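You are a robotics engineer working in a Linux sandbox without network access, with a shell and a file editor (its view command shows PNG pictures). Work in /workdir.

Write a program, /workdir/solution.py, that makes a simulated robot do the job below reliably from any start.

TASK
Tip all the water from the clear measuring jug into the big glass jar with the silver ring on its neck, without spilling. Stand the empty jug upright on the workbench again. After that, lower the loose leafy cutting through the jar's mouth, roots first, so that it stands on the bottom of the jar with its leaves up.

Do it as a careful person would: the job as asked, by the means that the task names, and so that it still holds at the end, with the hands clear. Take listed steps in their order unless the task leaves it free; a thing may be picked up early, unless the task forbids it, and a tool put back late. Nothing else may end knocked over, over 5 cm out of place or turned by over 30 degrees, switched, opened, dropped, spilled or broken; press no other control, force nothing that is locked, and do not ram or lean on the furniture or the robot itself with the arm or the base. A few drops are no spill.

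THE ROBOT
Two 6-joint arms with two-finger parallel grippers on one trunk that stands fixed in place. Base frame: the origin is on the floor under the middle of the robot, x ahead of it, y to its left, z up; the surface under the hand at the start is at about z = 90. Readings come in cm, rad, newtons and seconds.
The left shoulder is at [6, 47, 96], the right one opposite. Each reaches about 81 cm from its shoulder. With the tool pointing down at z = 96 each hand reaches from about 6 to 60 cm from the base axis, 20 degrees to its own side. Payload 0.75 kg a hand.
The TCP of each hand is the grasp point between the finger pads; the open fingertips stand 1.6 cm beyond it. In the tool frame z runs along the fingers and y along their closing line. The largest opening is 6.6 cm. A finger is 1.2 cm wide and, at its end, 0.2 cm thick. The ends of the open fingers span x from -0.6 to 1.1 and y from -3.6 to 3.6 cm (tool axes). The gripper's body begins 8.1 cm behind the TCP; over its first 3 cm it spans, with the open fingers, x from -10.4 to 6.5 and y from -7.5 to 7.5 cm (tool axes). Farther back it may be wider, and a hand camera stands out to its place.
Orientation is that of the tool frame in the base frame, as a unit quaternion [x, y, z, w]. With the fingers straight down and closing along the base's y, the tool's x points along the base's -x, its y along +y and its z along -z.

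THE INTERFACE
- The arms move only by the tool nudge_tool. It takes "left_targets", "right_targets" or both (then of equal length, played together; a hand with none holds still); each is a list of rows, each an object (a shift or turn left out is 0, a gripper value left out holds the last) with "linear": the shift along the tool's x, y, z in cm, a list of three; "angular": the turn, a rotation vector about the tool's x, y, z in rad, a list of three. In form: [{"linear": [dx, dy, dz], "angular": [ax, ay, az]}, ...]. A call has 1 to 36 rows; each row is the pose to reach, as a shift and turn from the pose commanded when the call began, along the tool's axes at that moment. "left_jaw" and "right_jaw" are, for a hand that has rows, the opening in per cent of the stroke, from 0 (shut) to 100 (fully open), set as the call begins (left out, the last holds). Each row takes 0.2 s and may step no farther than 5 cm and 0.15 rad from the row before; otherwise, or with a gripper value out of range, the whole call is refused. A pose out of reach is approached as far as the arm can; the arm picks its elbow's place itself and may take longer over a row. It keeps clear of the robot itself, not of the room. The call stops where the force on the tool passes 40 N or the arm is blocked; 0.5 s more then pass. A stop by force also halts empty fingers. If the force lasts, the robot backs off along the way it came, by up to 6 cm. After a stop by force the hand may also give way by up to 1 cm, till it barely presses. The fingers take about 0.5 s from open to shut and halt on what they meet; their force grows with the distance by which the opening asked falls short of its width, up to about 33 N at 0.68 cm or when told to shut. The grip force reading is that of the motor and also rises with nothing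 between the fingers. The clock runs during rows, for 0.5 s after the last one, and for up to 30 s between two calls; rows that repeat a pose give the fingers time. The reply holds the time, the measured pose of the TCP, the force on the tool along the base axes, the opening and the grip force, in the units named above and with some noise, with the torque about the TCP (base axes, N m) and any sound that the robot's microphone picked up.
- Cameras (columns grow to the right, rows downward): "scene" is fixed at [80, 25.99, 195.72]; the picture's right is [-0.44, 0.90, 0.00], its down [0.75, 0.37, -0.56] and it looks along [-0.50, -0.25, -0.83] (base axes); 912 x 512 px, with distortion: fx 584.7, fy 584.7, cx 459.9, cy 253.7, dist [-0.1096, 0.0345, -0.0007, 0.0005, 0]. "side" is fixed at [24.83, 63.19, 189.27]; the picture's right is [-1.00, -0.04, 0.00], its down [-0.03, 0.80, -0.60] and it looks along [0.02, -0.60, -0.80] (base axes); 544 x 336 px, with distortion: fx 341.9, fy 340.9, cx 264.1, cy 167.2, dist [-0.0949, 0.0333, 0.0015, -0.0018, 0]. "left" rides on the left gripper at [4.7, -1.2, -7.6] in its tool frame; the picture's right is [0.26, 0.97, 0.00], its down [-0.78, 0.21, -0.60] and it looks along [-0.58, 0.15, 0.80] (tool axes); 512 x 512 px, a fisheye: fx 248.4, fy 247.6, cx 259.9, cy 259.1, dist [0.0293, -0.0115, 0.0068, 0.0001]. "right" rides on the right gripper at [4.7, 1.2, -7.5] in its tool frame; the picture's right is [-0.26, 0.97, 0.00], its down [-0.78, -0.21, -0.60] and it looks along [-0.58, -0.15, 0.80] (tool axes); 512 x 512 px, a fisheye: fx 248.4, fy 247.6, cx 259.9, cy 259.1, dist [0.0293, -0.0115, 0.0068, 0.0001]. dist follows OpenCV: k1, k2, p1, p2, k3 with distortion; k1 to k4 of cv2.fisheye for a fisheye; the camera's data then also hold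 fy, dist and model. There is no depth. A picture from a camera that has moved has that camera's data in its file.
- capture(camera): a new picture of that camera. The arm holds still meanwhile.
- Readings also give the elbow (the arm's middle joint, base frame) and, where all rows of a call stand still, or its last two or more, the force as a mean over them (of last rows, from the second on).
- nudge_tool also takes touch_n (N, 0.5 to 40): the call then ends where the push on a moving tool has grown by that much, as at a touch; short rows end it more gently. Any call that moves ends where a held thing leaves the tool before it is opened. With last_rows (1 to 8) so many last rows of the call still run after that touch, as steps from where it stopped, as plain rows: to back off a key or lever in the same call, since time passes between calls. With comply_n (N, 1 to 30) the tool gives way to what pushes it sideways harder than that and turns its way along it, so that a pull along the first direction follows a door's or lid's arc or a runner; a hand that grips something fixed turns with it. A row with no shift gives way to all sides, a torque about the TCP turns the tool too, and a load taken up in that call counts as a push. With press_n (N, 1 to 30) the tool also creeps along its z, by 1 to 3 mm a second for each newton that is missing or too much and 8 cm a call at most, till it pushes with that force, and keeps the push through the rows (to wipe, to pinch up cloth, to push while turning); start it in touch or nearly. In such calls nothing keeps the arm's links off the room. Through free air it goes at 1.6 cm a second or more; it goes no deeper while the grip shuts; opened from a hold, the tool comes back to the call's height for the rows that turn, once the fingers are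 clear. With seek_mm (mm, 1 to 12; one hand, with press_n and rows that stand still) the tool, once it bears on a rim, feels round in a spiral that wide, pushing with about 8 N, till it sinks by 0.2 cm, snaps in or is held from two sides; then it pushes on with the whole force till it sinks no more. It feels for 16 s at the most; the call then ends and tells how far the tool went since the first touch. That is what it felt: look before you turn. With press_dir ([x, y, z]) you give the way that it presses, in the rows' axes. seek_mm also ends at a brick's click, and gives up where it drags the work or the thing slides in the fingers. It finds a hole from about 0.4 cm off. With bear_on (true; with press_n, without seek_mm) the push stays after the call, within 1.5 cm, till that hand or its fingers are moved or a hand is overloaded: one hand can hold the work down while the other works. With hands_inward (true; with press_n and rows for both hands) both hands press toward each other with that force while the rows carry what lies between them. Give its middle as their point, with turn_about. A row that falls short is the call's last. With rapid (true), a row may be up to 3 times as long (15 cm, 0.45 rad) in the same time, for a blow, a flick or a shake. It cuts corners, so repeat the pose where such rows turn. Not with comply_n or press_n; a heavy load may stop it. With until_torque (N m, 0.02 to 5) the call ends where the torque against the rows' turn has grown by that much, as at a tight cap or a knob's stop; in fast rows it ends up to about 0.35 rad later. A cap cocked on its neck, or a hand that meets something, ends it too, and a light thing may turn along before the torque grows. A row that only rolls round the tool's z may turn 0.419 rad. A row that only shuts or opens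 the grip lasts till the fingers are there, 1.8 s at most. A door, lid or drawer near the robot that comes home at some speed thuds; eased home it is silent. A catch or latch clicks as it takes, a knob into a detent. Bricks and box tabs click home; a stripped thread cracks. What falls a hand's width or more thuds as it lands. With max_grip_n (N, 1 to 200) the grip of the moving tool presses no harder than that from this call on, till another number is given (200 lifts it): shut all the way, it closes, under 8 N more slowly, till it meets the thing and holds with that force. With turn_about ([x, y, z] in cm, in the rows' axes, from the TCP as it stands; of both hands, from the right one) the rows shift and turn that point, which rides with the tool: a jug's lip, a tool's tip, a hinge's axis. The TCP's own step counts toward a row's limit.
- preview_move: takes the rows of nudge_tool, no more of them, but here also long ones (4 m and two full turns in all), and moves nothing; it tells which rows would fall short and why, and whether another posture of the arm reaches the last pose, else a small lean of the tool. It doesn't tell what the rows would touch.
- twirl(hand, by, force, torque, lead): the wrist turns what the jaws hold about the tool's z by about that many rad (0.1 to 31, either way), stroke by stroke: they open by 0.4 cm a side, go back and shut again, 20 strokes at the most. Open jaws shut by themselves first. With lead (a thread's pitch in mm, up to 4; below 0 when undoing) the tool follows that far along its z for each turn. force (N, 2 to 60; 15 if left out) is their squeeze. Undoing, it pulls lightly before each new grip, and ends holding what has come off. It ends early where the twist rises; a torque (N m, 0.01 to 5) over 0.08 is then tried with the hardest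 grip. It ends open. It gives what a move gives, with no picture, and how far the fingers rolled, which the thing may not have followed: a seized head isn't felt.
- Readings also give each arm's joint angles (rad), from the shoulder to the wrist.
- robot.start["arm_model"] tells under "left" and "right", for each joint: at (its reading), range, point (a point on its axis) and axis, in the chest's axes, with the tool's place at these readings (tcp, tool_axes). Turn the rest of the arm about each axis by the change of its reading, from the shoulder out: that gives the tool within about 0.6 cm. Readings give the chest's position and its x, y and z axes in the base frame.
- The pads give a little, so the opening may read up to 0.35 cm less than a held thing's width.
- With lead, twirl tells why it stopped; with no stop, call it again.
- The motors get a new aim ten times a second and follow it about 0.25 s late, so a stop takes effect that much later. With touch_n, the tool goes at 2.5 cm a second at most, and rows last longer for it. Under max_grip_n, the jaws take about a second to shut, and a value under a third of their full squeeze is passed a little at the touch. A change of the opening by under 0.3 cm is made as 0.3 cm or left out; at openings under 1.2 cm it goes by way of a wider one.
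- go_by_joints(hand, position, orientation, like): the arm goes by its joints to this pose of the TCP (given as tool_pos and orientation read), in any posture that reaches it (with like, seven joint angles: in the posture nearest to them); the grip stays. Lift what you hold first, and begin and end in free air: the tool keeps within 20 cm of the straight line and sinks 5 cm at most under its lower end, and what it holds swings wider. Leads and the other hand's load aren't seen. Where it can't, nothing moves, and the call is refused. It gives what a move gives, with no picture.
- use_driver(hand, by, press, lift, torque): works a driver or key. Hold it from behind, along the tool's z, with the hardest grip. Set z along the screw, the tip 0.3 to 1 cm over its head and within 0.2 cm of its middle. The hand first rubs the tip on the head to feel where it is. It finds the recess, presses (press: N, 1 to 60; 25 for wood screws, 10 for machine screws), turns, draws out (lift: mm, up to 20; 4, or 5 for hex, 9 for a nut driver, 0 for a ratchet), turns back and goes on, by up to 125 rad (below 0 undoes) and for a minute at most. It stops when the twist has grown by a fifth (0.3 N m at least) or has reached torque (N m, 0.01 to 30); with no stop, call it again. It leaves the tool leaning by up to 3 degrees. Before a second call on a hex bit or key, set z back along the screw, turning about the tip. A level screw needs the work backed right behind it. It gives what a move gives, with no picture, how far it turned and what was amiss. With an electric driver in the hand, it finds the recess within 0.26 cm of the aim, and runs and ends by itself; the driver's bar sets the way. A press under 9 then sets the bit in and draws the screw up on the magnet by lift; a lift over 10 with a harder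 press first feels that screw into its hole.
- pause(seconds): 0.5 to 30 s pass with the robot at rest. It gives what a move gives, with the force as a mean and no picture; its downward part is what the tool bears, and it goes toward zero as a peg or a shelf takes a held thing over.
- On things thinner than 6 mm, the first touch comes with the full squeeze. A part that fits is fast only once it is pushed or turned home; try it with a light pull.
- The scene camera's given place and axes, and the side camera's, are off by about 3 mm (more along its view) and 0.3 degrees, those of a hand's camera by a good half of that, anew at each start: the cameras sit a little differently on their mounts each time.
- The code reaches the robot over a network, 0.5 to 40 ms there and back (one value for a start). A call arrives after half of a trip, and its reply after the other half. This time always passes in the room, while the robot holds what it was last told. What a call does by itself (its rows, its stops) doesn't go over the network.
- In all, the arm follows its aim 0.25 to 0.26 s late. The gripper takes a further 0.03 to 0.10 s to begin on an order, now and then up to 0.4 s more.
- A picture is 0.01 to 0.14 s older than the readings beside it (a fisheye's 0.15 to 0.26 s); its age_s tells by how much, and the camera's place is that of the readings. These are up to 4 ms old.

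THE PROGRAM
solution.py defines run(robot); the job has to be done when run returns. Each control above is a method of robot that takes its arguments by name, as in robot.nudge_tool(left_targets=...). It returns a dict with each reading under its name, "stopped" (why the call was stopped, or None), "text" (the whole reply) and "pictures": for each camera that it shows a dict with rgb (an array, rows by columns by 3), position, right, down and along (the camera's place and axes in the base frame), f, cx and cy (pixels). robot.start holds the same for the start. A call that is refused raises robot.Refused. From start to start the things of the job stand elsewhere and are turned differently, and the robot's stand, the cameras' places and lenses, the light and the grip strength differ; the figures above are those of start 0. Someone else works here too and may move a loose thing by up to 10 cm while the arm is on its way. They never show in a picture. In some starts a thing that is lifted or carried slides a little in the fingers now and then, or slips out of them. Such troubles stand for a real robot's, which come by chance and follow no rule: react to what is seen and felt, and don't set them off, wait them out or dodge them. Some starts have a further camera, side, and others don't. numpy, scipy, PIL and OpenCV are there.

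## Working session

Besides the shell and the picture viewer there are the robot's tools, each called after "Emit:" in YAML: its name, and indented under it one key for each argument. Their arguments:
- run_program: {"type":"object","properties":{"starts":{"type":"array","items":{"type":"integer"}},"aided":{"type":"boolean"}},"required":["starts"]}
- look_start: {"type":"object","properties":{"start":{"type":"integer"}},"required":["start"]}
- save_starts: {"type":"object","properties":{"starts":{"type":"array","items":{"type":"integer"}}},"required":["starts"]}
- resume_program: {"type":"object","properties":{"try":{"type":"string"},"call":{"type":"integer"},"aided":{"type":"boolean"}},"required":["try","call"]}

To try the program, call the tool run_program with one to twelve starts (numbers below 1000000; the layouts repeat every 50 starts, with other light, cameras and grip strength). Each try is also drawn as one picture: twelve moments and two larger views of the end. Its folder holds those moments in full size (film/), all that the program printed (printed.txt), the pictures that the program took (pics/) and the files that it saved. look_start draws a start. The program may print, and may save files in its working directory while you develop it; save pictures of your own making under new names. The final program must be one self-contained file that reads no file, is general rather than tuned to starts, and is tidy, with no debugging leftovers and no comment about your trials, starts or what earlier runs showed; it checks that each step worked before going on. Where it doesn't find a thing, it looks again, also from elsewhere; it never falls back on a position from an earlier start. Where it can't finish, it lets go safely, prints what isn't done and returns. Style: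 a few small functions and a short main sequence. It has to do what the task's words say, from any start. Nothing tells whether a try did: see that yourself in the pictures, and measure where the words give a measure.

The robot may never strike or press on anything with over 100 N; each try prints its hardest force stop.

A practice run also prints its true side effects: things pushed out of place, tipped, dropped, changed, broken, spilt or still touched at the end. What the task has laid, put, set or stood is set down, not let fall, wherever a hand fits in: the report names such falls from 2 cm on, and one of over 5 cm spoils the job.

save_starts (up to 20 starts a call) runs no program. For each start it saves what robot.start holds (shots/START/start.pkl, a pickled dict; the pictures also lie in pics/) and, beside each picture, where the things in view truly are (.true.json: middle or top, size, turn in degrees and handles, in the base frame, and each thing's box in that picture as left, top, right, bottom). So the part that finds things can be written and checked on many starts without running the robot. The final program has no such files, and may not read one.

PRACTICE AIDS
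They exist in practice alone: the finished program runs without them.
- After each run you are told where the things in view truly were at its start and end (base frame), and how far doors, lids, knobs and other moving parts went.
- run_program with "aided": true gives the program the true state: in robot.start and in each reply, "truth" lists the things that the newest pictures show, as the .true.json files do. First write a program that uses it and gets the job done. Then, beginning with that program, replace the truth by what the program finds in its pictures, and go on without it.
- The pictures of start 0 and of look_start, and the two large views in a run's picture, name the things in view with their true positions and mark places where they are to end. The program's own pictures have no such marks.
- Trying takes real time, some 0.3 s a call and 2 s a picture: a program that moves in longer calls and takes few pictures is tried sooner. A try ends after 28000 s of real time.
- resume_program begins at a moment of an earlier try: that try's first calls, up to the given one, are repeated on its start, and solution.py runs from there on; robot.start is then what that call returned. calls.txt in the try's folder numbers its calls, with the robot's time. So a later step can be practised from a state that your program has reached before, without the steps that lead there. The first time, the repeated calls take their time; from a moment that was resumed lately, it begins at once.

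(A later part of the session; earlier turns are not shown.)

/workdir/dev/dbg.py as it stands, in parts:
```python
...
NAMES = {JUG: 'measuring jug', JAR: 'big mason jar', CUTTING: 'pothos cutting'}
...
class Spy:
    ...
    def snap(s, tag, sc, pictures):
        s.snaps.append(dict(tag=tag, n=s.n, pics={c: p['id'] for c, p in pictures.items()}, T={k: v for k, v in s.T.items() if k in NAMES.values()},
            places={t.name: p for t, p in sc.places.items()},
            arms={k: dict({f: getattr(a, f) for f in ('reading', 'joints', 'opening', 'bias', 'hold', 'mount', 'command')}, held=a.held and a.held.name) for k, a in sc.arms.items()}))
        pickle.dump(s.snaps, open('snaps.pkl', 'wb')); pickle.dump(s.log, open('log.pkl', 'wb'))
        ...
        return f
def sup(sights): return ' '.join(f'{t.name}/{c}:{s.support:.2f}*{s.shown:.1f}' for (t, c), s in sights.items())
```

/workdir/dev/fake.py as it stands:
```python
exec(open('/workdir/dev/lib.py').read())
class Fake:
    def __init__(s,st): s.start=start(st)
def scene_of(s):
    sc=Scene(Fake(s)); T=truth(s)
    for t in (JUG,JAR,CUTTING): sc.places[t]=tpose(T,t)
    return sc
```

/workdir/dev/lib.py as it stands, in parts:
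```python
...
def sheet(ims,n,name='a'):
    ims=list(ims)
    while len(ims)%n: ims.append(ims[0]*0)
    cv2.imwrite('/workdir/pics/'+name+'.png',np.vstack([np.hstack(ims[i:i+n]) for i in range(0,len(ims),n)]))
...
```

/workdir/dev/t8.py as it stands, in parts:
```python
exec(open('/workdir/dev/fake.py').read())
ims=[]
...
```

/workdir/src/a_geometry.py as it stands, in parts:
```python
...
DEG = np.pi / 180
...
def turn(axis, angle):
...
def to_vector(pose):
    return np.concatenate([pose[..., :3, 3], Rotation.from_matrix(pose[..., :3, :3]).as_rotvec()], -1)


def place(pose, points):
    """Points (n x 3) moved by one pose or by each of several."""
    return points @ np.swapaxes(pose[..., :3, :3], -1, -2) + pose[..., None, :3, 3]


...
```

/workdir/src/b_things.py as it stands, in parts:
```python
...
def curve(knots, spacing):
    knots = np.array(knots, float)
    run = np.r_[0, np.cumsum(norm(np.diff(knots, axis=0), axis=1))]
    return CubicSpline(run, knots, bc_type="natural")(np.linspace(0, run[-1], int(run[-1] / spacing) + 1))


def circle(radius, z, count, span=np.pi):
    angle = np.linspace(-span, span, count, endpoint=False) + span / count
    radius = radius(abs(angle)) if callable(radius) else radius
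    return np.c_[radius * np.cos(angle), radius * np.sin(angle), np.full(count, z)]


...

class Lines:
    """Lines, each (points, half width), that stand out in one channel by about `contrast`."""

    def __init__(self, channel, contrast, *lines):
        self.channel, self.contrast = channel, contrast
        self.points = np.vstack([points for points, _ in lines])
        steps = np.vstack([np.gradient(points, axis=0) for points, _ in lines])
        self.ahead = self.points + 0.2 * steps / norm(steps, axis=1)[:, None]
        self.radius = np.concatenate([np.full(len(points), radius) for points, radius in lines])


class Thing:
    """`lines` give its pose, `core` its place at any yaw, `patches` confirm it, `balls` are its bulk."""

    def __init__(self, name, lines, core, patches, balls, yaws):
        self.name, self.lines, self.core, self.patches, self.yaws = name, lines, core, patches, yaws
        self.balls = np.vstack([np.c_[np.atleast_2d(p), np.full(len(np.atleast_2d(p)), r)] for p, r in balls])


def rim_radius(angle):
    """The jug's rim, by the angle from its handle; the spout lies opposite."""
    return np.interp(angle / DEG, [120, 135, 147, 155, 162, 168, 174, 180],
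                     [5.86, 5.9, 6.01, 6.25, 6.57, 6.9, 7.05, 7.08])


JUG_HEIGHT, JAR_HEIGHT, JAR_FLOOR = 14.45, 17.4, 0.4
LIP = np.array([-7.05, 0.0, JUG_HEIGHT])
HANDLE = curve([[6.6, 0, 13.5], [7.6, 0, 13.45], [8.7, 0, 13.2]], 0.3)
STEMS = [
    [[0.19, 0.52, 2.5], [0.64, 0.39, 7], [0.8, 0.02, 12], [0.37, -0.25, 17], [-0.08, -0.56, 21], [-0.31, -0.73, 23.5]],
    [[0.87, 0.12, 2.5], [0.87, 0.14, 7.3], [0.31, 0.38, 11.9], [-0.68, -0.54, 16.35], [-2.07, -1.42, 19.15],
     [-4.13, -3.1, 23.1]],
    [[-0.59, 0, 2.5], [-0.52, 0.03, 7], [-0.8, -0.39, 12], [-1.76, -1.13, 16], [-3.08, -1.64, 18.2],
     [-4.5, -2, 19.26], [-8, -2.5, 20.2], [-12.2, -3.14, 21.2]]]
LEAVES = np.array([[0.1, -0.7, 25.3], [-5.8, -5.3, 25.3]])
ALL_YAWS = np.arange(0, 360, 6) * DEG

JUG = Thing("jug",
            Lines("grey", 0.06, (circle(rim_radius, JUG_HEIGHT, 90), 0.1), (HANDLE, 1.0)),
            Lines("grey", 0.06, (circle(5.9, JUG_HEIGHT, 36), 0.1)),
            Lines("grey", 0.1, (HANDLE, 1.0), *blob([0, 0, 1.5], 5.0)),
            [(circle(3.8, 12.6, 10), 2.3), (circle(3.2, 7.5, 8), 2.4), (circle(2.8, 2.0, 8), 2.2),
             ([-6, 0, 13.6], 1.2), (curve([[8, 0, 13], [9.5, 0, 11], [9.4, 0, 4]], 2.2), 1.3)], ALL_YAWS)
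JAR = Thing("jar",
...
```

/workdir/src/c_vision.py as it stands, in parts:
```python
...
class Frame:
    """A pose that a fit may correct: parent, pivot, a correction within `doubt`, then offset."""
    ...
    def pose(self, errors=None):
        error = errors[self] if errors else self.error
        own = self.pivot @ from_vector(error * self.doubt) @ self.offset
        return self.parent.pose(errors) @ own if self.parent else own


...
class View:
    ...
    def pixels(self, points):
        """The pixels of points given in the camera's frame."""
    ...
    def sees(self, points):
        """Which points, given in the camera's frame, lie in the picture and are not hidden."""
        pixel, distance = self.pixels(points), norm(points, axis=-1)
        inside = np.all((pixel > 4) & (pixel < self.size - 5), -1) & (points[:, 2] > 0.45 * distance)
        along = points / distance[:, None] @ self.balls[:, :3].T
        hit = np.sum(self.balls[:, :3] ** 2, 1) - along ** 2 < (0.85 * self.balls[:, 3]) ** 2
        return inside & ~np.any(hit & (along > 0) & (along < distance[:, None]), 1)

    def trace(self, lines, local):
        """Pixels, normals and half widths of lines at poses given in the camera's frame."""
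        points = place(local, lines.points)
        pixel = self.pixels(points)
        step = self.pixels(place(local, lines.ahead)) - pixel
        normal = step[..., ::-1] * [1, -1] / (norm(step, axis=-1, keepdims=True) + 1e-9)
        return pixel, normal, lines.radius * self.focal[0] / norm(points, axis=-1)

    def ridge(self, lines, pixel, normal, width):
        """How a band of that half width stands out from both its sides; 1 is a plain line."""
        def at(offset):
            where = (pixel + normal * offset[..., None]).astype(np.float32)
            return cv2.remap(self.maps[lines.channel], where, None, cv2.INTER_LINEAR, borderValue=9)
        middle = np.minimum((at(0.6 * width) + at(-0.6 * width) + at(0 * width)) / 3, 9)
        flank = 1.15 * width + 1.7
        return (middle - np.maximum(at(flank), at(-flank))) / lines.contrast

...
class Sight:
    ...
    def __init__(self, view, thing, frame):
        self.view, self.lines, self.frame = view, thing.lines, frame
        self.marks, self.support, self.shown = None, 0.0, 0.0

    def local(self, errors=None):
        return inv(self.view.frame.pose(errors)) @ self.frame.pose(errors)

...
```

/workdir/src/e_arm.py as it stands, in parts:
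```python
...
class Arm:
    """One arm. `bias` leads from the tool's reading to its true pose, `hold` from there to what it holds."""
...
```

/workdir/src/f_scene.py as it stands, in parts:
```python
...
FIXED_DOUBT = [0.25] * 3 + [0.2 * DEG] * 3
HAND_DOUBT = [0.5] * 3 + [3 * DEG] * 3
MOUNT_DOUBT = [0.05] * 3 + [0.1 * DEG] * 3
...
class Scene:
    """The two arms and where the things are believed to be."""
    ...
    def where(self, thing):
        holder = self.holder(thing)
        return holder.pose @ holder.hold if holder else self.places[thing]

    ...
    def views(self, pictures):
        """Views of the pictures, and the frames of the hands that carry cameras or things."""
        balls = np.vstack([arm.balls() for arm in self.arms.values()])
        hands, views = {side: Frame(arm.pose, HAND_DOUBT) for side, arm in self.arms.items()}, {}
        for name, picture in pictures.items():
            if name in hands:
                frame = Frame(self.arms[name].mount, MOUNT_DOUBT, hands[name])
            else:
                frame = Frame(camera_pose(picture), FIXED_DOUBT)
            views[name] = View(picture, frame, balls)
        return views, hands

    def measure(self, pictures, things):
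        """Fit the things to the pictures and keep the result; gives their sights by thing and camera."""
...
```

Emit:
run_program:
  starts: [13,7]
  aided: true

```text
start 13: the program ran to its end; ended at 79 s after 65 calls; force stops 0; side effects: none; picture: runs/008_start13/film.png
truly, at the start (base frame, cm): measuring jug middle [38.0, 30.2, 97.2], turned 6.0 degrees; big mason jar middle [43.8, 6.5, 98.7], turned -80.0 degrees; workbench top top [63.5, -18.0, 90.0], turned -90.0 degrees; pothos cutting middle [41.0, -23.0, 103.9], turned -47.0 degrees; mason jar top [43.8, 6.5, 90.4], turned -80.0 degrees; bottle opener middle [40.5, 60.4, 90.6], turned -146.0 degrees; pliers middle [56.4, -44.1, 90.8], turned -90.0 degrees; case clip middle [52.8, 62.1, 91.3], turned to -0.0 degrees (shut 0.0, open 90.0); 4 mm heat-shrink tube middle [56.0, 58.1, 90.7], turned -90.0 degrees; 4 mm heat-shrink tube middle [56.0, 59.7, 90.7], turned -90.0 degrees; 4 mm heat-shrink tube middle [56.0, 61.8, 90.7], turned -89.0 degrees; 4 mm heat-shrink tube middle [55.9, 64.3, 90.7], turned -90.0 degrees; 4 mm heat-shrink tube middle [55.7, 65.2, 90.7], turned -90.0 degrees; 4 mm heat-shrink tube middle [56.2, 64.8, 90.7], turned -90.0 degrees; second drone motor middle [56.7, -26.2, 91.9], turned to -0.0 degrees (shut 0.0, open 360.0); sponge middle [63.0, -53.5, 91.6]
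truly, at the end (base frame, cm): measuring jug middle [38.2, 30.1, 97.2], turned 5.0 degrees; big mason jar middle [43.8, 6.5, 98.7], turned -80.0 degrees; workbench top top [63.5, -18.0, 90.0], turned -90.0 degrees; pothos cutting middle [41.0, -23.0, 103.9], turned -47.0 degrees; mason jar top [43.8, 6.5, 90.4], turned -80.0 degrees; kitchen scale tare button middle [58.9, 31.5, 91.9], slid to -0.0 (shut 0.0, open 0.2); jar ring middle [43.8, 6.5, 106.6], turned -80.0 degrees; 9 mm heat-shrink tube middle [58.5, 26.7, 90.4], turned -85.0 degrees; 9 mm heat-shrink tube middle [59.7, 25.0, 90.4], turned -93.0 degrees; kitchen scale middle [67.5, 37.0, 90.9], turned -90.0 degrees; pack checker middle [61.2, 20.0, 91.3], turned -90.0 degrees; 4 mm heat-shrink tube middle [56.0, 58.1, 90.7], turned -90.0 degrees; bottle opener middle [40.5, 60.4, 90.6], turned -146.0 degrees; 4 mm heat-shrink tube middle [56.0, 59.7, 90.7], turned -90.0 degrees; case clip middle [52.8, 62.1, 91.3], turned to -0.0 degrees (shut 0.0, open 90.0); pack C yellow plug middle [65.0, 16.8, 101.0], turned 5.0 degrees
truly, parts that move: case clip turns from 0 (shut) to 90 (open) degrees: -0 at the start, -0 to -0 on the way, -0 at the end; second drone motor turns from 0 (shut) to 360 (open) degrees: -0 at the start, -0 to -0 on the way, -0 at the end; kitchen scale tare button slides from 0 (shut) to 2 (open) mm: -0 at the start, -0 to -0 on the way, -0 at the end
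55 -0.29  0.02]
32 tilt52 tool in jug vs plan [ 0.22 -0.1  -1.27  0.75 -4.43 -4.42] w 0.94 lag [-0.25  0.07  1.37] lip [ 0.84  0.58 22.08] ([50.4, 16.4, 114.4], 57.0, 52, 103.0)
      jug true vs belief [ -0.05  -1.32   0.2  -10.04   0.39  -0.32]
34 tilt62 tool in jug vs plan [-0.   -0.12 -1.11 -0.13  5.59 -4.31] w 0.94 lag [-0.31  0.22  1.85] lip [-0.42  1.29 19.06] ([50.5, 15.4, 113.2], 54.0, 62, 102.0)
      jug true vs belief [-0.   -0.9   0.01 -7.32 -0.23 -0.72]
38 tilt70 tool in jug vs plan [-0.16 -0.09 -0.98 -0.83 12.89 -4.92] w 0.94 lag [-0.27  0.15  1.3 ] lip [-0.33  1.38 19.75] ([50.0, 15.1, 115.3], 56.0, 70, 104.6)
      jug true vs belief [0.01 0.73 0.05 5.88 0.26 0.36]
40 tilt78 tool in jug vs plan [-0.05 -0.14 -1.13 -0.48  7.01 -4.51] w 0.94 lag [-0.24  0.12  1.33] lip [ 1.16  0.27 19.26] ([49.5, 14.4, 116.1], 59.0, 78, 105.9)
      jug true vs belief [-0.08  0.39  0.03  2.8   0.65  0.19]
42 tilt86 tool in jug vs plan [-0.07 -0.17 -1.2  -0.62  4.2  -3.89] w 0.92 lag [-0.51  0.7   2.1 ] lip [ 0.92  0.12 18.46] ([49.1, 13.1, 116.5], 56.0, 86, 107.3)
      jug true vs belief [ 0.04  1.36  0.03 11.16 -0.41  1.48]
44 tilt94 tool in jug vs plan [ 0.15 -0.14 -1.36  1.19 -6.91 -3.37] w 0.92 lag [-0.51  0.74  1.98] lip [ 2.09 -0.05 19.32] ([48.3, 12.6, 118.4], -137.0, 94, 109.0)
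      jug true vs belief [-0.1   0.   -0.02  0.01  0.19 -0.01]
48 tilt102 tool in jug vs plan [ 0.11 -0.08 -1.39  1.08 -6.92 -3.22] w 0.92 lag [-0.54  0.74  2.  ] lip [ 0.54  0.72 19.14] ([47.5, 11.5, 119.0], -123.0, 102, 108.8)
      jug true vs belief [0.11 0.08 0.04 0.   0.   0.  ]
51 drained tool in jug vs plan [ 0.1  -0.19 -1.3   1.08 -6.93 -3.22] w 0.92 lag [-0.54  0.74  2.  ] lip [ 0.45  0.72 19.24] ([47.4, 11.5, 119.1], -123.0, 102, 108.9)
      jug true vs belief [-0.38 -0.68  0.19 -6.06 -0.06 -1.74]
54 above tool in jug vs plan [ 0.16  0.17 -1.23 -0.54 -0.92 -4.22] w 0.92 lag [-0.45 -0.19  1.08] lip [-14.92  24.61  21.24] ([37.6, 31.0, 104.2], 5.0, 7, 96.1)
      jug true vs belief [-0.02  0.01  0.09 -0.22  0.13 -0.32]
59 low tool in jug vs plan [ 0.21  0.17 -1.2  -0.88 -0.71 -4.3 ] w 0.92 lag [ 0.17 -0.08  1.05] lip [-14.19  22.83  15.46] ([38.1, 30.2, 98.2], 6.0, 0, 90.9)
      jug true vs belief [ 0.03 -0.01 -0.07 -0.2  -0.42 -0.33]
61 down tool in jug vs plan [ 0.23  0.2  -1.23 -0.93 -0.5  -4.83] w 0.92 lag [0.06 0.02 0.35] lip [-14.35  23.    14.59] ([38.1, 30.2, 97.5], 5.0, 1, 90.1)
65 left ([38.2, 30.1, 97.2], 5.0, 0, 90.0) ([43.8, 6.5, 98.7], -80.0, 0, 90.0)

start 7: the program ran to its end; ended at 77 s after 60 calls; force stops 0; side effects: jug tipped; picture: runs/008_start7/film.png
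truly, at the start (base frame, cm): measuring jug middle [33.7, 24.4, 97.2], turned -178.0 degrees; big mason jar middle [43.3, 2.6, 98.7], turned 167.0 degrees; workbench top top [58.5, -23.0, 90.0], turned -90.0 degrees; pothos cutting middle [34.2, -35.6, 103.9], turned 67.0 degrees; mason jar top [43.3, 2.6, 90.4], turned 167.0 degrees; bottle opener middle [35.5, 55.4, 90.6], turned -146.0 degrees; key ring middle [38.7, 57.5, 90.3], turned to -0.5 degrees (shut -5.0, open 150.0); case clip middle [47.8, 57.1, 91.3], turned to -0.0 degrees (shut 0.0, open 90.0); pliers middle [51.4, -49.1, 90.8], turned -90.0 degrees; 4 mm heat-shrink tube middle [51.0, 53.1, 90.7], turned -90.0 degrees; 4 mm heat-shrink tube middle [51.1, 54.3, 90.7], turned -90.0 degrees; 4 mm heat-shrink tube middle [51.0, 54.7, 90.7], turned -90.0 degrees; 4 mm heat-shrink tube middle [51.1, 56.4, 90.7], turned -90.0 degrees; 4 mm heat-shrink tube middle [50.8, 57.2, 90.7], turned -89.0 degrees; 4 mm heat-shrink tube middle [51.1, 58.0, 90.7], turned -90.0 degrees; 4 mm heat-shrink tube middle [50.9, 59.3, 90.7], turned -90.0 degrees
truly, at the end (base frame, cm): measuring jug middle [32.2, 18.3, 94.8], turned 174.0 degrees; big mason jar middle [43.3, 2.6, 98.7], turned 167.0 degrees; workbench top top [58.5, -23.0, 90.0], turned -90.0 degrees; pothos cutting middle [34.2, -35.6, 103.9], turned 67.0 degrees; mason jar top [43.3, 2.6, 90.4], turned 167.0 degrees; jar ring middle [43.3, 2.6, 106.6], turned 167.0 degrees; second drone motor middle [51.7, -13.7, 91.9], turned to -0.0 degrees (shut 0.0, open 360.0); kitchen scale tare button middle [53.9, 26.5, 91.9], slid to -0.0 (shut 0.0, open 0.2); 9 mm heat-shrink tube middle [53.5, 21.7, 90.4], turned -85.0 degrees; red battery lead middle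 [59.8, 7.6, 100.0]; black battery lead middle [60.3, 7.5, 100.3]; 9 mm heat-shrink tube middle [54.7, 20.0, 90.4], turned -93.0 degrees; clockwise orange propeller middle [56.2, -5.6, 90.4], turned -90.0 degrees; balance lead middle [61.0, 7.3, 97.9]; pack C yellow plug middle [60.0, 11.8, 101.0], turned 5.0 degrees; pack checker middle [56.2, 15.0, 91.3], turned -90.0 degrees
truly, parts that move: key ring turns from -5 (shut) to 150 (open) degrees: -0.5 at the start, -0.5 to -0.5 on the way, -0.5 at the end; case clip turns from 0 (shut) to 90 (open) degrees: -0 at the start, -0 to -0 on the way, -0 at the end; kitchen scale tare button slides from 0 (shut) to 2 (open) mm: -0 at the start, -0 to -0 on the way, -0 at the end; second drone motor turns from 0 (shut) to 360 (open) degrees: -0 at the start, -0 to -0 on the way, -0 at the end; second drone motor turns from 0 (shut) to 360 (open) degrees: -0 at the start, -0 to -0 on the way, -0 at the end; second drone motor turns from 0 (shut) to 360 (open) degrees: -0 at the start, -0 to -0 on the way, -0 at the end
t52 tool in jug vs plan [-0.17 -0.21 -1.74  2.32 -2.23 -1.61] w 0.94 lag [-0.01  0.14  1.36] lip [-0.52 -0.66 19.91] ([32.7, -2.5, 112.0], -154.0, 51, 100.6)
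      jug true vs belief [-0.33  0.98 -0.05  7.34  0.43 -0.14]
32 tilt62 tool in jug vs plan [-0.59 -0.47 -1.69  2.41  5.1  -2.16] w 0.94 lag [-0.14  0.25  1.47] lip [-1.08  0.27 19.08] ([33.3, -2.5, 113.2], -155.0, 62, 102.0)
      jug true vs belief [-0.26 -0.27 -0.01 -4.01 -0.31  0.46]
36 tilt70 tool in jug vs plan [-0.17 -0.78 -2.    2.57  1.1  -1.52] w 0.94 lag [-0.22  0.32  1.47] lip [-0.3  -0.97 18.94] ([34.1, -2.3, 114.5], -153.0, 70, 103.7)
      jug true vs belief [-0.25 -0.11  0.01  0.15  0.35 -0.01]
38 tilt78 tool in jug vs plan [-0.3  -0.96 -1.95  2.81  1.25 -1.78] w 0.93 lag [-0.38  0.47  1.66] lip [-0.73 -0.46 18.81] ([34.6, -1.7, 115.7], -153.0, 78, 105.7)
      jug true vs belief [-0.31  0.35  0.08  1.89  0.17  0.18]
40 tilt86 tool in jug vs plan [-0.25 -1.24 -1.97  3.02  3.14 -1.81] w 0.91 lag [-0.23  0.35  1.2 ] lip [-0.86 -0.16 19.4 ] ([35.5, -1.2, 117.4], -155.0, 86, 108.3)
      jug true vs belief [-0.14  0.11 -0.01  0.43 -0.42  0.28]
42 tilt94 tool in jug vs plan [-0.15 -1.46 -1.99  2.9   3.59 -1.33] w 0.91 lag [-0.14  0.35  1.06] lip [-0.96 -0.52 19.1 ] ([36.5, -0.8, 118.2], 25.0, 95, 109.0)
      jug true vs belief [-0.14  0.05  0.07 -0.42 -0.19  0.23]
46 tilt102 tool in jug vs plan [ 0.06 -1.62 -2.03  2.93  3.18 -1.02] w 0.91 lag [-0.19  0.39  1.15] lip [-0.66 -0.44 18.92] ([37.9, -0.2, 118.8], 23.0, 102, 108.8)
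      jug true vs belief [-0.   -0.04  0.   -0.3   0.   -0.03]
49 drained tool in jug vs plan [ 0.07 -1.62 -2.03  2.91  2.89 -1.03] w 0.91 lag [-0.19  0.39  1.15] lip [-0.64 -0.48 18.92] ([37.9, -0.2, 118.8], 24.0, 102, 108.8)
      jug true vs belief [ 2.27  0.19 -0.55 11.35 -3.48 -2.24]
52 above tool in jug vs plan [-1.5   0.02 -0.49 -1.26 14.21 -0.54] w 0.88 lag [ 0.28 -0.19  0.64] lip [-2.93 25.01 19.44] ([31.3, 26.2, 103.0], 178.0, 13, 94.0)
      jug true vs belief [-0.12  3.53  1.1  25.58 -0.05  0.03]
54 low tool in jug vs plan [-1.23 -0.11  0.53 -1.4  39.79 -0.19] w 0.86 lag [ 0.39 -0.36  0.55] lip [-1.12 24.95 15.2 ] ([33.7, 24.2, 98.7], 179.0, 26, 89.5)
      jug true vs belief [ -1.01  -4.69   3.68 -48.91   5.37  -2.3 ]
56 down tool in jug vs plan [-0.31 -0.25 -0.72  2.61 -9.09 -4.97] w 0.85 lag [ 0.2  -0.22  0.41] lip [-1.14 15.23 13.6 ] ([34.2, 23.6, 98.2], 178.0, 49, 88.3)
60 left ([32.2, 18.3, 94.8], 174.0, 86, 85.1) ([43.3, 2.6, 98.7], 167.0, 0, 90.0)
```

```bash
cd /workdir; cut -c1-220 runs/008_start13/printed.txt | head -22; echo; cut -c1-220 runs/008_start7/printed.txt | head -20; ls runs/008_start13/pics | grep png | tr '\n' ' '; python3 -c "
import cv2,numpy as np,glob
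f=sorted(glob.glob('runs/008_start13/pics/*_right.png'))[1:]; g=sorted(glob.glob('runs/008_start7/pics/*_right.png'))[1:]
ims=[cv2.resize(cv2.imread(n)[0:260,100:420],None,fx=1.25,fy=1.25,interpolation=cv2.INTER_CUBIC) for n in f[1:9]+g[1:9]]
cv2.imwrite('pics/a.png',np.vstack([np.hstack(ims[i:i+4]) for i in range(0,16,4)]))"
```

```text
plan 0.945680470453407 slant 54.99999999999999
7 pre ([38.0, 30.2, 97.2], 6.0, 0, 90.0) ([43.8, 6.5, 98.7], -80.0, 0, 90.0)
10 pre2 ([38.0, 30.2, 97.2], 6.0, 0, 90.0) ([43.8, 6.5, 98.7], -80.0, 0, 90.0)
 miss [-0.35 -0.07 -0.35 -0.03 -0.2  -0.11]
12 at ([37.9, 29.5, 97.2], 3.0, 0, 90.0) ([43.8, 6.5, 98.7], -80.0, 0, 90.0)
      jug true vs belief [-0.09 -0.1  -0.02 -0.02 -0.06  0.32]
15 shut tool in jug vs plan [ 0.27  0.17 -1.19 -2.2  -0.31 -2.06] w 0.99 lag [-0.02 -0.25 -0.2 ] lip [-14.54  22.42  14.42] ([37.8, 29.4, 97.2], 3.0, 0, 90.0)
      jug true vs belief [ 0.4   0.04 -0.45  0.76 -2.29  0.4 ]
19 up tool in jug vs plan [ 0.23  0.16 -1.23 -0.55 -1.01 -3.72] w 0.94 lag [-0.09  0.03  2.41] lip [-14.32  22.61  17.49] ([38.1, 30.1, 100.4], 5.0, 2, 92.8)
      jug true vs belief [ 0.38  0.13 -0.24  0.8  -1.36 -0.06]
22 near tool in jug vs plan [ 0.23  0.01 -1.25  0.21 -1.78 -4.88] w 0.94 lag [-0.73  0.26  3.65] lip [ 3.35  3.5  18.91] ([53.5, 19.1, 107.3], 53.0, 32, 96.4)
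observer (np.float64(0.8387851475795061), array([ 1.14, -0.13,  1.74, -0.69,  0.52,  0.78]), np.float64(45.0), 25.0, 0)
      jug true vs belief [-0.01 -0.45  0.02 -2.87  0.4   0.6 ]
30 tilt40 tool in jug vs plan [ 0.09 -0.03 -1.21  0.36  1.11 -4.22] w 0.94 lag [-0.83  0.43  3.5 ] lip [ 1.23  1.57 20.94] ([51.8, 17.0, 110.9], 55.0, 40, 99.6)
      jug true vs belief [ 0.11  0.78 -0.01  5.55 -0.29  0.02]
32 tilt52 tool in jug vs plan [ 0.22 -0.1  -1.27  0.75 -4.43 -4.42] w 0.94 lag [-0.25  0.07  1.37] lip [ 0.84  0.58 22.08] ([50.4, 16.4, 114.4], 57.0, 52, 103.0)
      jug true vs belief [ -0.05  -1.32   0.2  -10.04   0.39  -0.32]
34 tilt62 tool in jug vs plan [-0.   -0.12 -1.11 -0.13  5.59 -4.31] w 0.94 lag [-0.31  0.22  1.85] lip [-0.42  1.29 19.06] ([50.5, 15.4, 113.2], 54.0, 62, 102.0)
      jug true vs belief [-0.   -0.9   0.01 -7.32 -0.23 -0.72]
38 tilt70 tool in jug vs plan [-0.16 -0.09 -0.98 -0.83 12.89 -4.92] w 0.94 lag [-0.27  0.15  1.3 ] lip [-0.33  1.38 19.75] ([50.0, 15.1, 115.3], 56.0, 70, 104.6)
      jug true vs belief [0.01 0.73 0.05 5.88 0.26 0.36]
40 tilt78 tool in jug vs plan [-0.05 -0.14 -1.13 -0.48  7.01 -4.51] w 0.94 lag [-0.24  0.12  1.33] lip [ 1.16  0.27 19.26] ([49.5, 14.4, 116.1], 59.0, 78, 105.9)

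plan 0.8799191347762918 slant 44.999999999999986
6 pre ([33.7, 24.4, 97.2], -178.0, 0, 90.0) ([43.3, 2.6, 98.7], 167.0, 0, 90.0)
9 pre2 ([33.7, 24.4, 97.2], -178.0, 0, 90.0) ([43.3, 2.6, 98.7], 167.0, 0, 90.0)
 miss [-0.12  0.07 -0.31 -0.23 -0.08 -0.01]
11 at ([33.9, 24.0, 97.2], -177.0, 0, 90.0) ([43.3, 2.6, 98.7], 167.0, 0, 90.0)
      jug true vs belief [ 0.52  0.45  0.07 -0.01  0.59 -2.58]
14 shut tool in jug vs plan [ 0.24  0.46 -0.58 -0.87 -0.42 -1.83] w 0.94 lag [-0.01 -0.09 -0.  ] lip [-1.5  21.05 14.59] ([33.3, 23.6, 97.3], -180.0, 0, 90.0)
      jug true vs belief [-0.31  0.03  0.07  0.28  0.78  0.12]
18 up tool in jug vs plan [ 0.2   0.26 -0.63 -0.24 -0.13 -2.3 ] w 0.94 lag [ 0.22 -0.05  1.44] lip [-0.93 21.96 18.48] ([33.6, 24.4, 101.5], -178.0, 2, 93.9)
      jug true vs belief [ 0.18  0.75 -0.42  4.2   0.64  0.8 ]
21 near tool in jug vs plan [-0.07  0.56 -1.17  0.69  4.09 -2.17] w 0.94 lag [-0.03  0.47  3.07] lip [-4.26 -2.11 19.26] ([29.5, -4.9, 106.9], -152.0, 28, 96.3)
observer (np.float64(1.0), array([ 0.5 ,  0.3 ,  0.92,  0.74,  1.45, -0.97]), np.float64(90.0), 40.0, 0)
      jug true vs belief [-0.48 -0.45 -0.26 -2.9  -0.16  1.19]
28 tilt40 tool in jug vs plan [-0.06  0.05 -1.49  1.44  1.21 -1.18] w 0.94 lag [0.   0.14 1.46] lip [-1.42 -0.82 21.96] ([31.7, -2.9, 111.9], -154.0, 40, 100.7)
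      jug true vs belief [-0.42 -0.54 -0.12 -3.44  0.93  0.26]
30 tilt52 tool in jug vs plan [-0.17 -0.21 -1.74  2.32 -2.23 -1.61] w 0.94 lag [-0.01  0.14  1.36] lip [-0.52 -0.66 19.91] ([32.7, -2.5, 112.0], -154.0, 51, 100.6)
      jug true vs belief [-0.33  0.98 -0.05  7.34  0.43 -0.14]
32 tilt62 tool in jug vs plan [-0.59 -0.47 -1.69  2.41  5.1  -2.16] w 0.94 lag [-0.14  0.25  1.47] lip [-1.08  0.27 19.08] ([33.3, -2.5, 113.2], -155.0, 62, 102.0)
      jug true vs belief [-0.26 -0.27 -0.01 -4.01 -0.31  0.46]
36 tilt70 tool in jug vs plan [-0.17 -0.78 -2.    2.57  1.1  -1.52] w 0.94 lag [-0.22  0.32  1.47] lip [-0.3  -0.97 18.94] ([34.1, -2.3, 114.5], -153.0, 70, 103.7)
000_left.png 000_right.png 000_scene.png 000_side.png 006_scene.png 007_side.png 008_left.png 011_left.png 013_left.png 016_scene.png 017_left.png 019_scene.png 020_side.png 021_left.png 024_scene.png 025_side.png 032_right.png 033_scene.png 034_side.png 036_right.png 039_right.png 041_right.png 042_scene.png 043_side.png 045_right.png 048_right.png 050_right.png 053_right.png 054_scene.png 055_side.png 057_right.png 058_left.png 062_scene.png 068_scene.png 070_scene.png 073_scene.png 074_left.png 
```

View /workdir/pics/a.png

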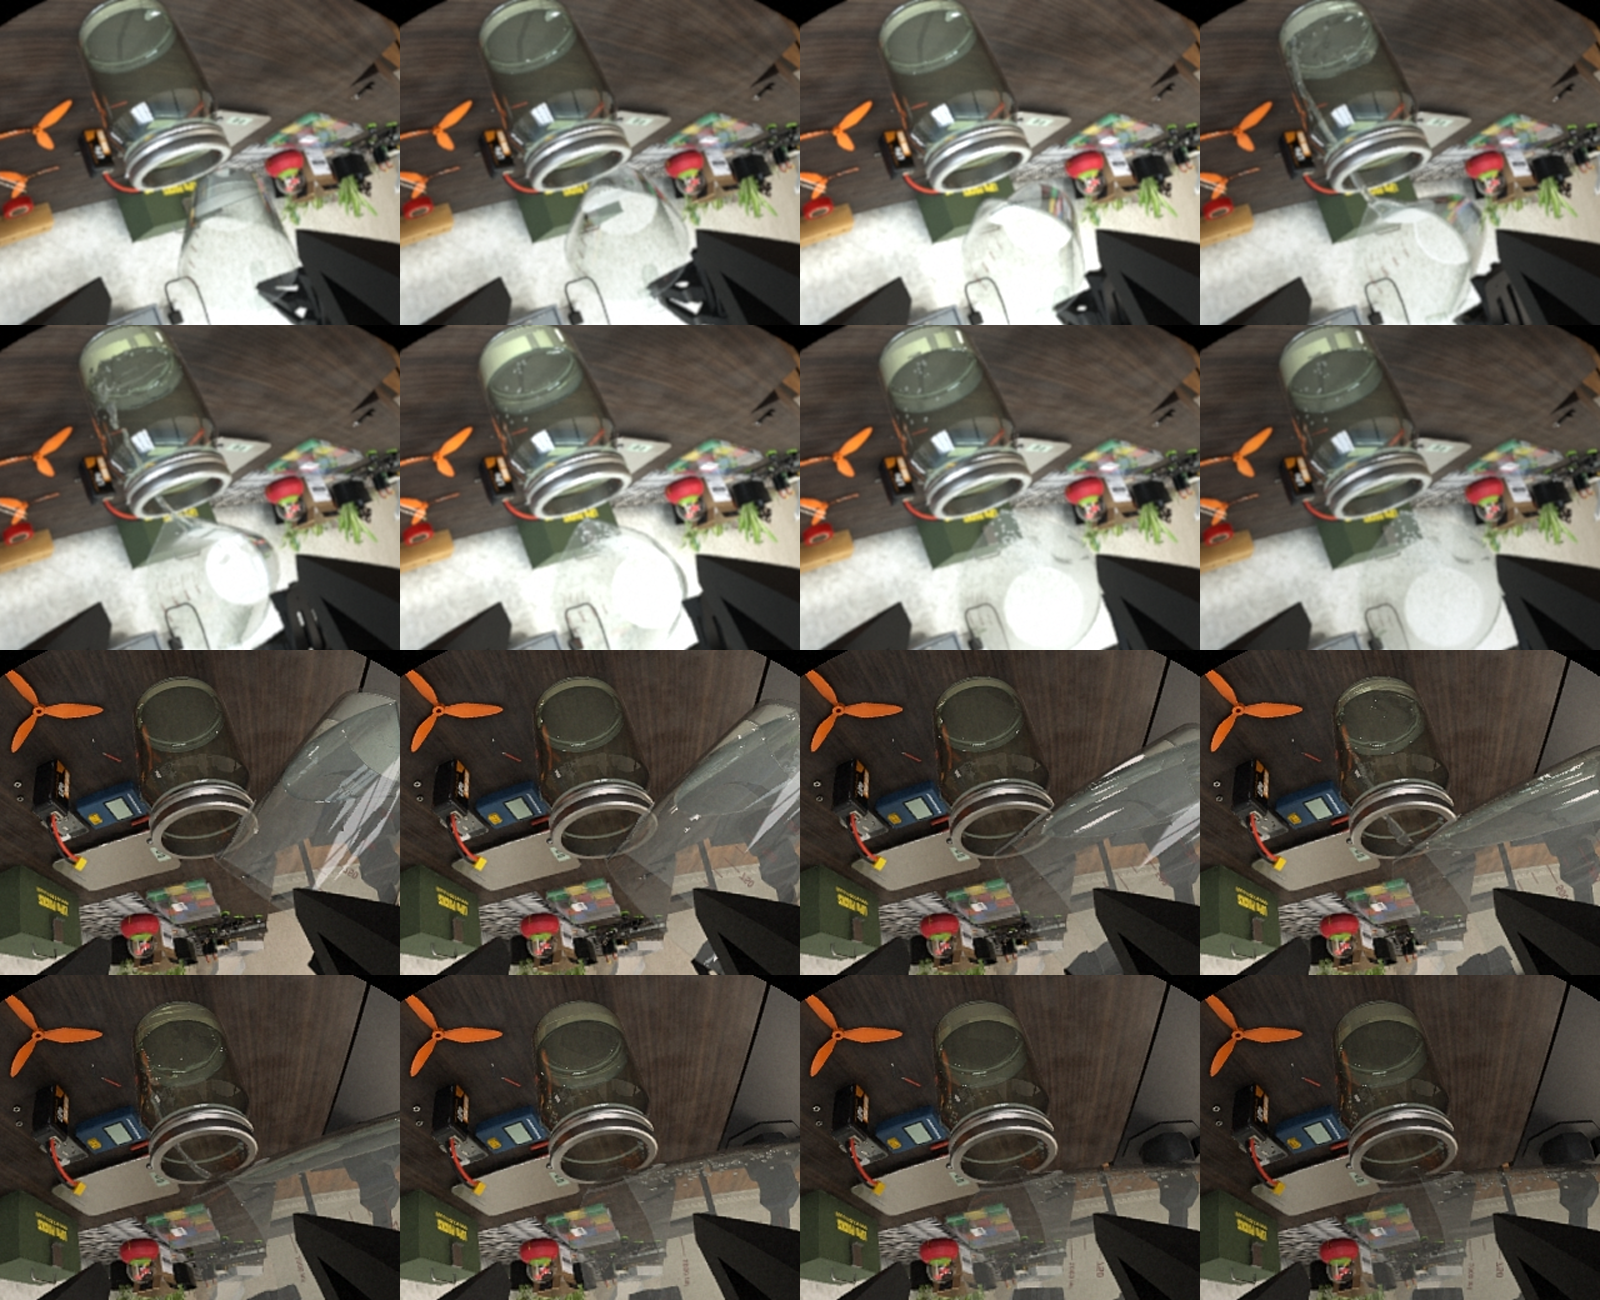

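```bash
cd /workdir
python3 -c "
import cv2,numpy as np,glob
f=sorted(glob.glob('runs/008_start13/pics/*_left.png'))[1:]; g=sorted(glob.glob('runs/008_start7/pics/*_left.png'))[1:]
ims=[np.clip(cv2.imread(n)[:400]*1.4,0,255).astype(np.uint8) for n in [f[0],f[2],f[4],g[0],g[2],g[4]]]
f=sorted(glob.glob('runs/008_start13/pics/*_scene.png')); g=sorted(glob.glob('runs/008_start7/pics/*_scene.png'))
import json
def crop(n,P):
    j=json.load(open(n[:-3]+'json')); d=np.array(P)-j['position']; z=d@j['along']; u=int(j['cx']+j['f']*(d@j['right'])/z); v=int(j['cy']+j['f']*(d@j['down'])/z)
    return np.clip(cv2.resize(cv2.getRectSubPix(cv2.imread(n),(205,160),(u,v)),(512,400),interpolation=cv2.INTER_CUBIC)*1.6,0,255).astype(np.uint8)
ims+=[crop(f[2],[42,30,102]),crop(g[2],[30,24,102]),crop(g[6],[35,-2,112])]
cv2.imwrite('pics/a.png',np.vstack([np.hstack(ims[i:i+3]) for i in range(0,9,3)]))"
```

```text
(no output)
```

View /workdir/pics/a.png

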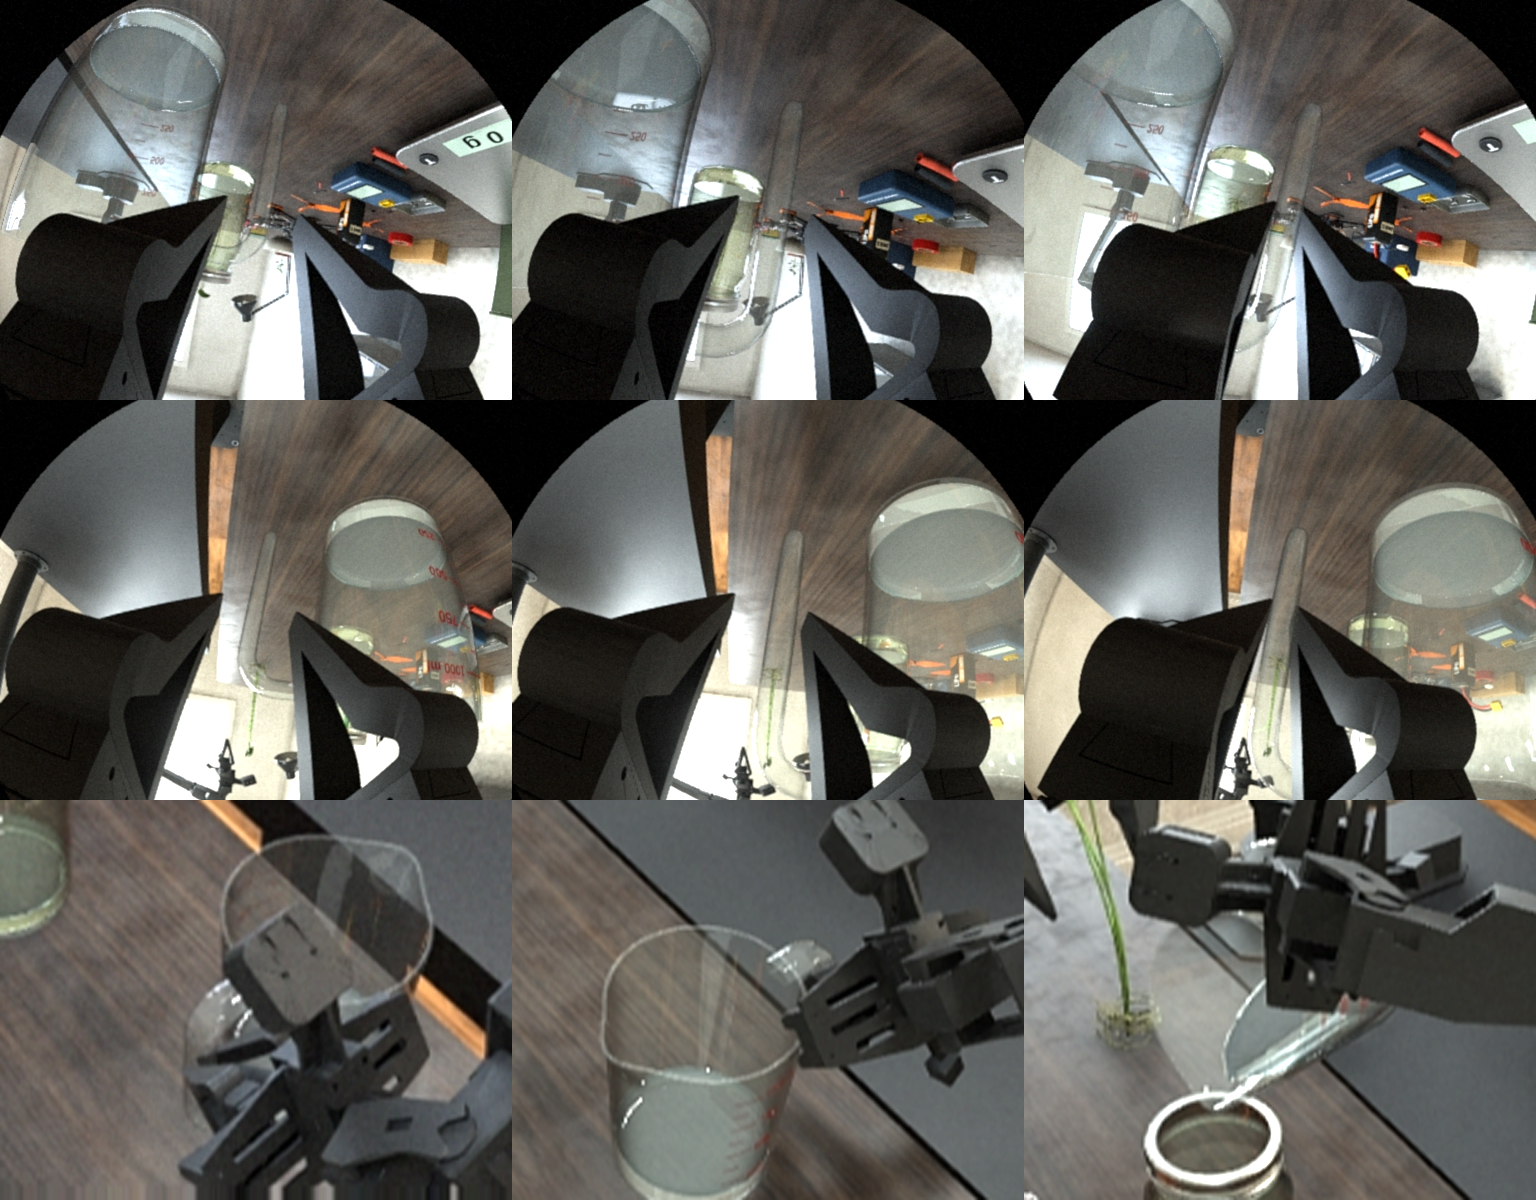

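```bash
cd /workdir
python3 - <<'E'
s=open('src/b_things.py').read()
i=s.index('class Lines'); j=s.index('def rim_radius')
s=s[:i]+'''class Lines:
    """Lines that stand out in one channel by about `contrast`.

    A band is given as (points, half width), the edge of a clear wall as (points, the way into the wall).
    """

    def __init__(self, channel, contrast, *lines):
        self.channel, self.contrast = channel, contrast
        self.points = np.vstack([points for points, _ in lines])
        steps = np.vstack([np.gradient(points, axis=0) for points, _ in lines])
        self.ahead = self.points + 0.2 * steps / norm(steps, axis=1)[:, None]
        self.radius = np.concatenate([np.full(len(points), 0 if np.ndim(size) else size) for points, size in lines])
        self.inside = np.vstack([points + (way if np.ndim(way) else 0) for points, way in lines])


class Thing:
    """`lines` give its pose, `core` its place at any yaw, `patches` confirm it, `balls` are its bulk.

    `outline` gives finer lines for an eye at a known place in the thing's frame.
    """

    def __init__(self, name, lines, core, patches, balls, yaws, outline=None):
        self.name, self.lines, self.core, self.patches, self.yaws = name, lines, core, patches, yaws
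        self.outline = outline or (lambda eye: lines)
        self.balls = np.vstack([np.c_[np.atleast_2d(p), np.full(len(np.atleast_2d(p)), r)] for p, r in balls])


def wall_radius(z):
    return 4.85 + 0.075 * z


def jug_outline(eye):
    """The rim, the two sides, the near half of the foot and the handle."""
    facing = np.arctan2(eye[1], eye[0])
    spread = np.arccos(np.clip(wall_radius(eye[2]) / np.hypot(*eye[:2]), -0.9, 0.9))
    heights = np.linspace(1, 11.5, 22)
    side = np.c_[wall_radius(heights), 0 * heights, heights]
    sides = [(place(pose, side), -pose[:3, 0]) for pose in turn("z", facing + np.array([-spread, spread]))]
    foot = place(turn("z", facing + np.pi * (eye[2] < 0)), circle(4.7, 0.1, 30, spread if eye[2] > 0 else np.pi - spread))
    across = np.arctan2(eye[1], eye[0] - BAR[0, 0])
    return Lines("grey", 0.06, (circle(rim_radius, JUG_HEIGHT, 70), [0, 0, -1]), *sides, (foot, [0, 0, 1]),
                 (HANDLE, 1.0), (BAR, np.hypot(1.05 * np.cos(across), 0.5 * np.sin(across))))


'''+s[j:]
s=s.replace("STEMS = [","BAR = curve([[9.6, 0, 11], [9.5, 0, 7.5], [9.3, 0, 4]], 0.3)\nSTEMS = [")
s=s.replace("2.2), 1.3)], ALL_YAWS)","2.2), 1.3)], ALL_YAWS, jug_outline)")
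open('src/b_things.py','w').write(s)

s=open('src/c_vision.py').read()
s=s.replace('''        return pixel, normal, lines.radius''','''        inward = np.sum((self.pixels(place(local, lines.inside)) - pixel) * normal, -1, keepdims=True)
        return pixel, np.where(inward < 0, -normal, normal), lines.radius''')
s=s.replace('''        return (middle - np.maximum(at(flank), at(-flank))) / lines.contrast''','''        inner, outer = at(flank), at(-flank)
        edge = np.where(outer < 5.3, (middle + inner) / 2 - outer, np.minimum(outer, 5.7) - (middle + inner) / 2)
        return np.where(lines.radius > 0, middle - np.maximum(inner, outer), edge) / lines.contrast''')
s=s.replace('''        self.view, self.lines, self.frame = view, thing.lines, frame
''','''        self.view, self.frame = view, frame
        self.lines = thing.outline(inv(self.local())[:3, 3])
''')
open('src/c_vision.py','w').write(s)
s=open('src/f_scene.py').read()
s=s.replace("Frame(arm.pose, HAND_DOUBT)","Frame(arm.reading, HAND_DOUBT)").replace("HAND_DOUBT = [0.5] * 3 + [3 * DEG] * 3","HAND_DOUBT = [0.6] * 3 + [1.7 * DEG, 1.7 * DEG, 3.5 * DEG]")
open('src/f_scene.py','w').write(s)
E
cat > dev/snap.py <<'E'
exec(open('/workdir/dev/fake.py').read())
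BY={t.name:t for t in NAMES}
def snaps(run): 
    S=pickle.load(open(f'/workdir/runs/{run}/snaps.pkl','rb'))
    for s in S: s['run']=run
    return S
def pic(run,pid):
    f=sorted(_g.glob(f'/workdir/runs/{run}/pics/*_{pid[0]}.png'))[pid[1]]
    p=json.load(open(f[:-3]+'json')); p['rgb']=cv2.imread(f)[...,::-1]; return p
def restore(s):
    sc=Scene.__new__(Scene); sc.arms={}; sc.places={BY[k]:v for k,v in s['places'].items()}
    for k,d in s['arms'].items():
        a=Arm.__new__(Arm); a.__dict__.update(d); a.side=k; a.held=BY.get(d['held']); sc.arms[k]=a
    return sc,{c:pic(s['run'],i) for c,i in s['pics'].items()}
def vec(p): v=to_vector(p); return np.r_[v[:3],v[3:]/DEG]
def draw(sights,rgb,S=400,pad=12,gain=1.4):
    U=np.vstack([s.view.pixels(place(s.local(),s.lines.points)) for s in sights]); U=np.clip(U,0,sights[0].view.size)
    lo,hi=U.min(0),U.max(0); c=(lo+hi)/2; h=(hi-lo).max()/2+pad; k=S/(2*h)
    M=np.array([[k,0,-(c[0]-h)*k],[0,k,-(c[1]-h)*k]])
    o=np.clip(cv2.warpAffine(np.ascontiguousarray(rgb[...,::-1]),M,(S,S),flags=cv2.INTER_CUBIC)*float(gain),0,255).astype(np.uint8)
    for s in sights:
        P=place(s.local(),s.lines.points); w=s.marks[2]*(1+s.view.trace(s.lines,s.local())[2]/4) if s.marks else np.zeros(len(P))
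        for p,v,ww in zip((s.view.pixels(P)-(c-h))*k,s.view.sees(P),w):
            cv2.circle(o,(int(round(p[0]*16)),int(round(p[1]*16))),16,((0,255,0) if ww>.6 else (0,0,255)) if v else (255,0,0),-1,cv2.LINE_AA,4)
    return o
def label(o,t): cv2.putText(o,t,(3,14),0,.45,(0,255,255),1,cv2.LINE_AA); return o
def sup(sights): return ' '.join(f'{t.name}/{c}:{s.support:.2f}*{s.shown:.1f}' for (t, c), s in sights.items())
E
cat > dev/v3.py <<'E'
exec(open('/workdir/dev/snap.py').read())
ims=[]
for run in ('008_start13','008_start7'):
    for s in snaps(run):
        if s['tag'] not in ('pre','pre2','up'): continue
        sc,P=restore(s); t=time.time(); S=sc.measure(P,[JUG]); print(run,s['tag'],sup(S),vec(sc.arms['left'].bias),f'{time.time()-t:.1f}')
        for (th,c),x in S.items():
            if c!='side': ims.append(label(draw([x],P[c]['rgb']),f"{s['tag']} {c} {x.support:.2f}"))
sheet(ims,4)
E
python3 dev/v3.py
```

```text
008_start13 pre jug/scene:0.71*0.7 jug/side:0.72*1.0 jug/left:0.75*0.7 [-0.27  0.07 -0.44  0.87 -0.63  3.8 ] 0.4
008_start13 pre2 jug/left:0.82*0.4 [ 0.71  0.01  0.73  0.34 -2.05 -0.59] 0.1
008_start13 up jug/scene:0.76*0.5 jug/side:0.74*0.8 jug/left:0.82*0.4 [-0.43  0.48 -0.1  -2.98  0.58  0.81] 0.3
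008_start7 pre jug/scene:0.71*1.0 jug/side:0.87*0.7 jug/left:0.73*0.7 [-0.03 -0.59 -0.82 -0.28  3.01  2.93] 0.4
008_start7 pre2 jug/left:0.76*0.6 [ 0.4  -0.21  0.21 -1.65  0.11  3.23] 0.1
008_start7 up jug/scene:0.86*0.8 jug/side:0.74*0.4 jug/left:0.88*0.5 [-0.2  -0.36  0.04 -2.92  1.79  6.06] 0.3
```

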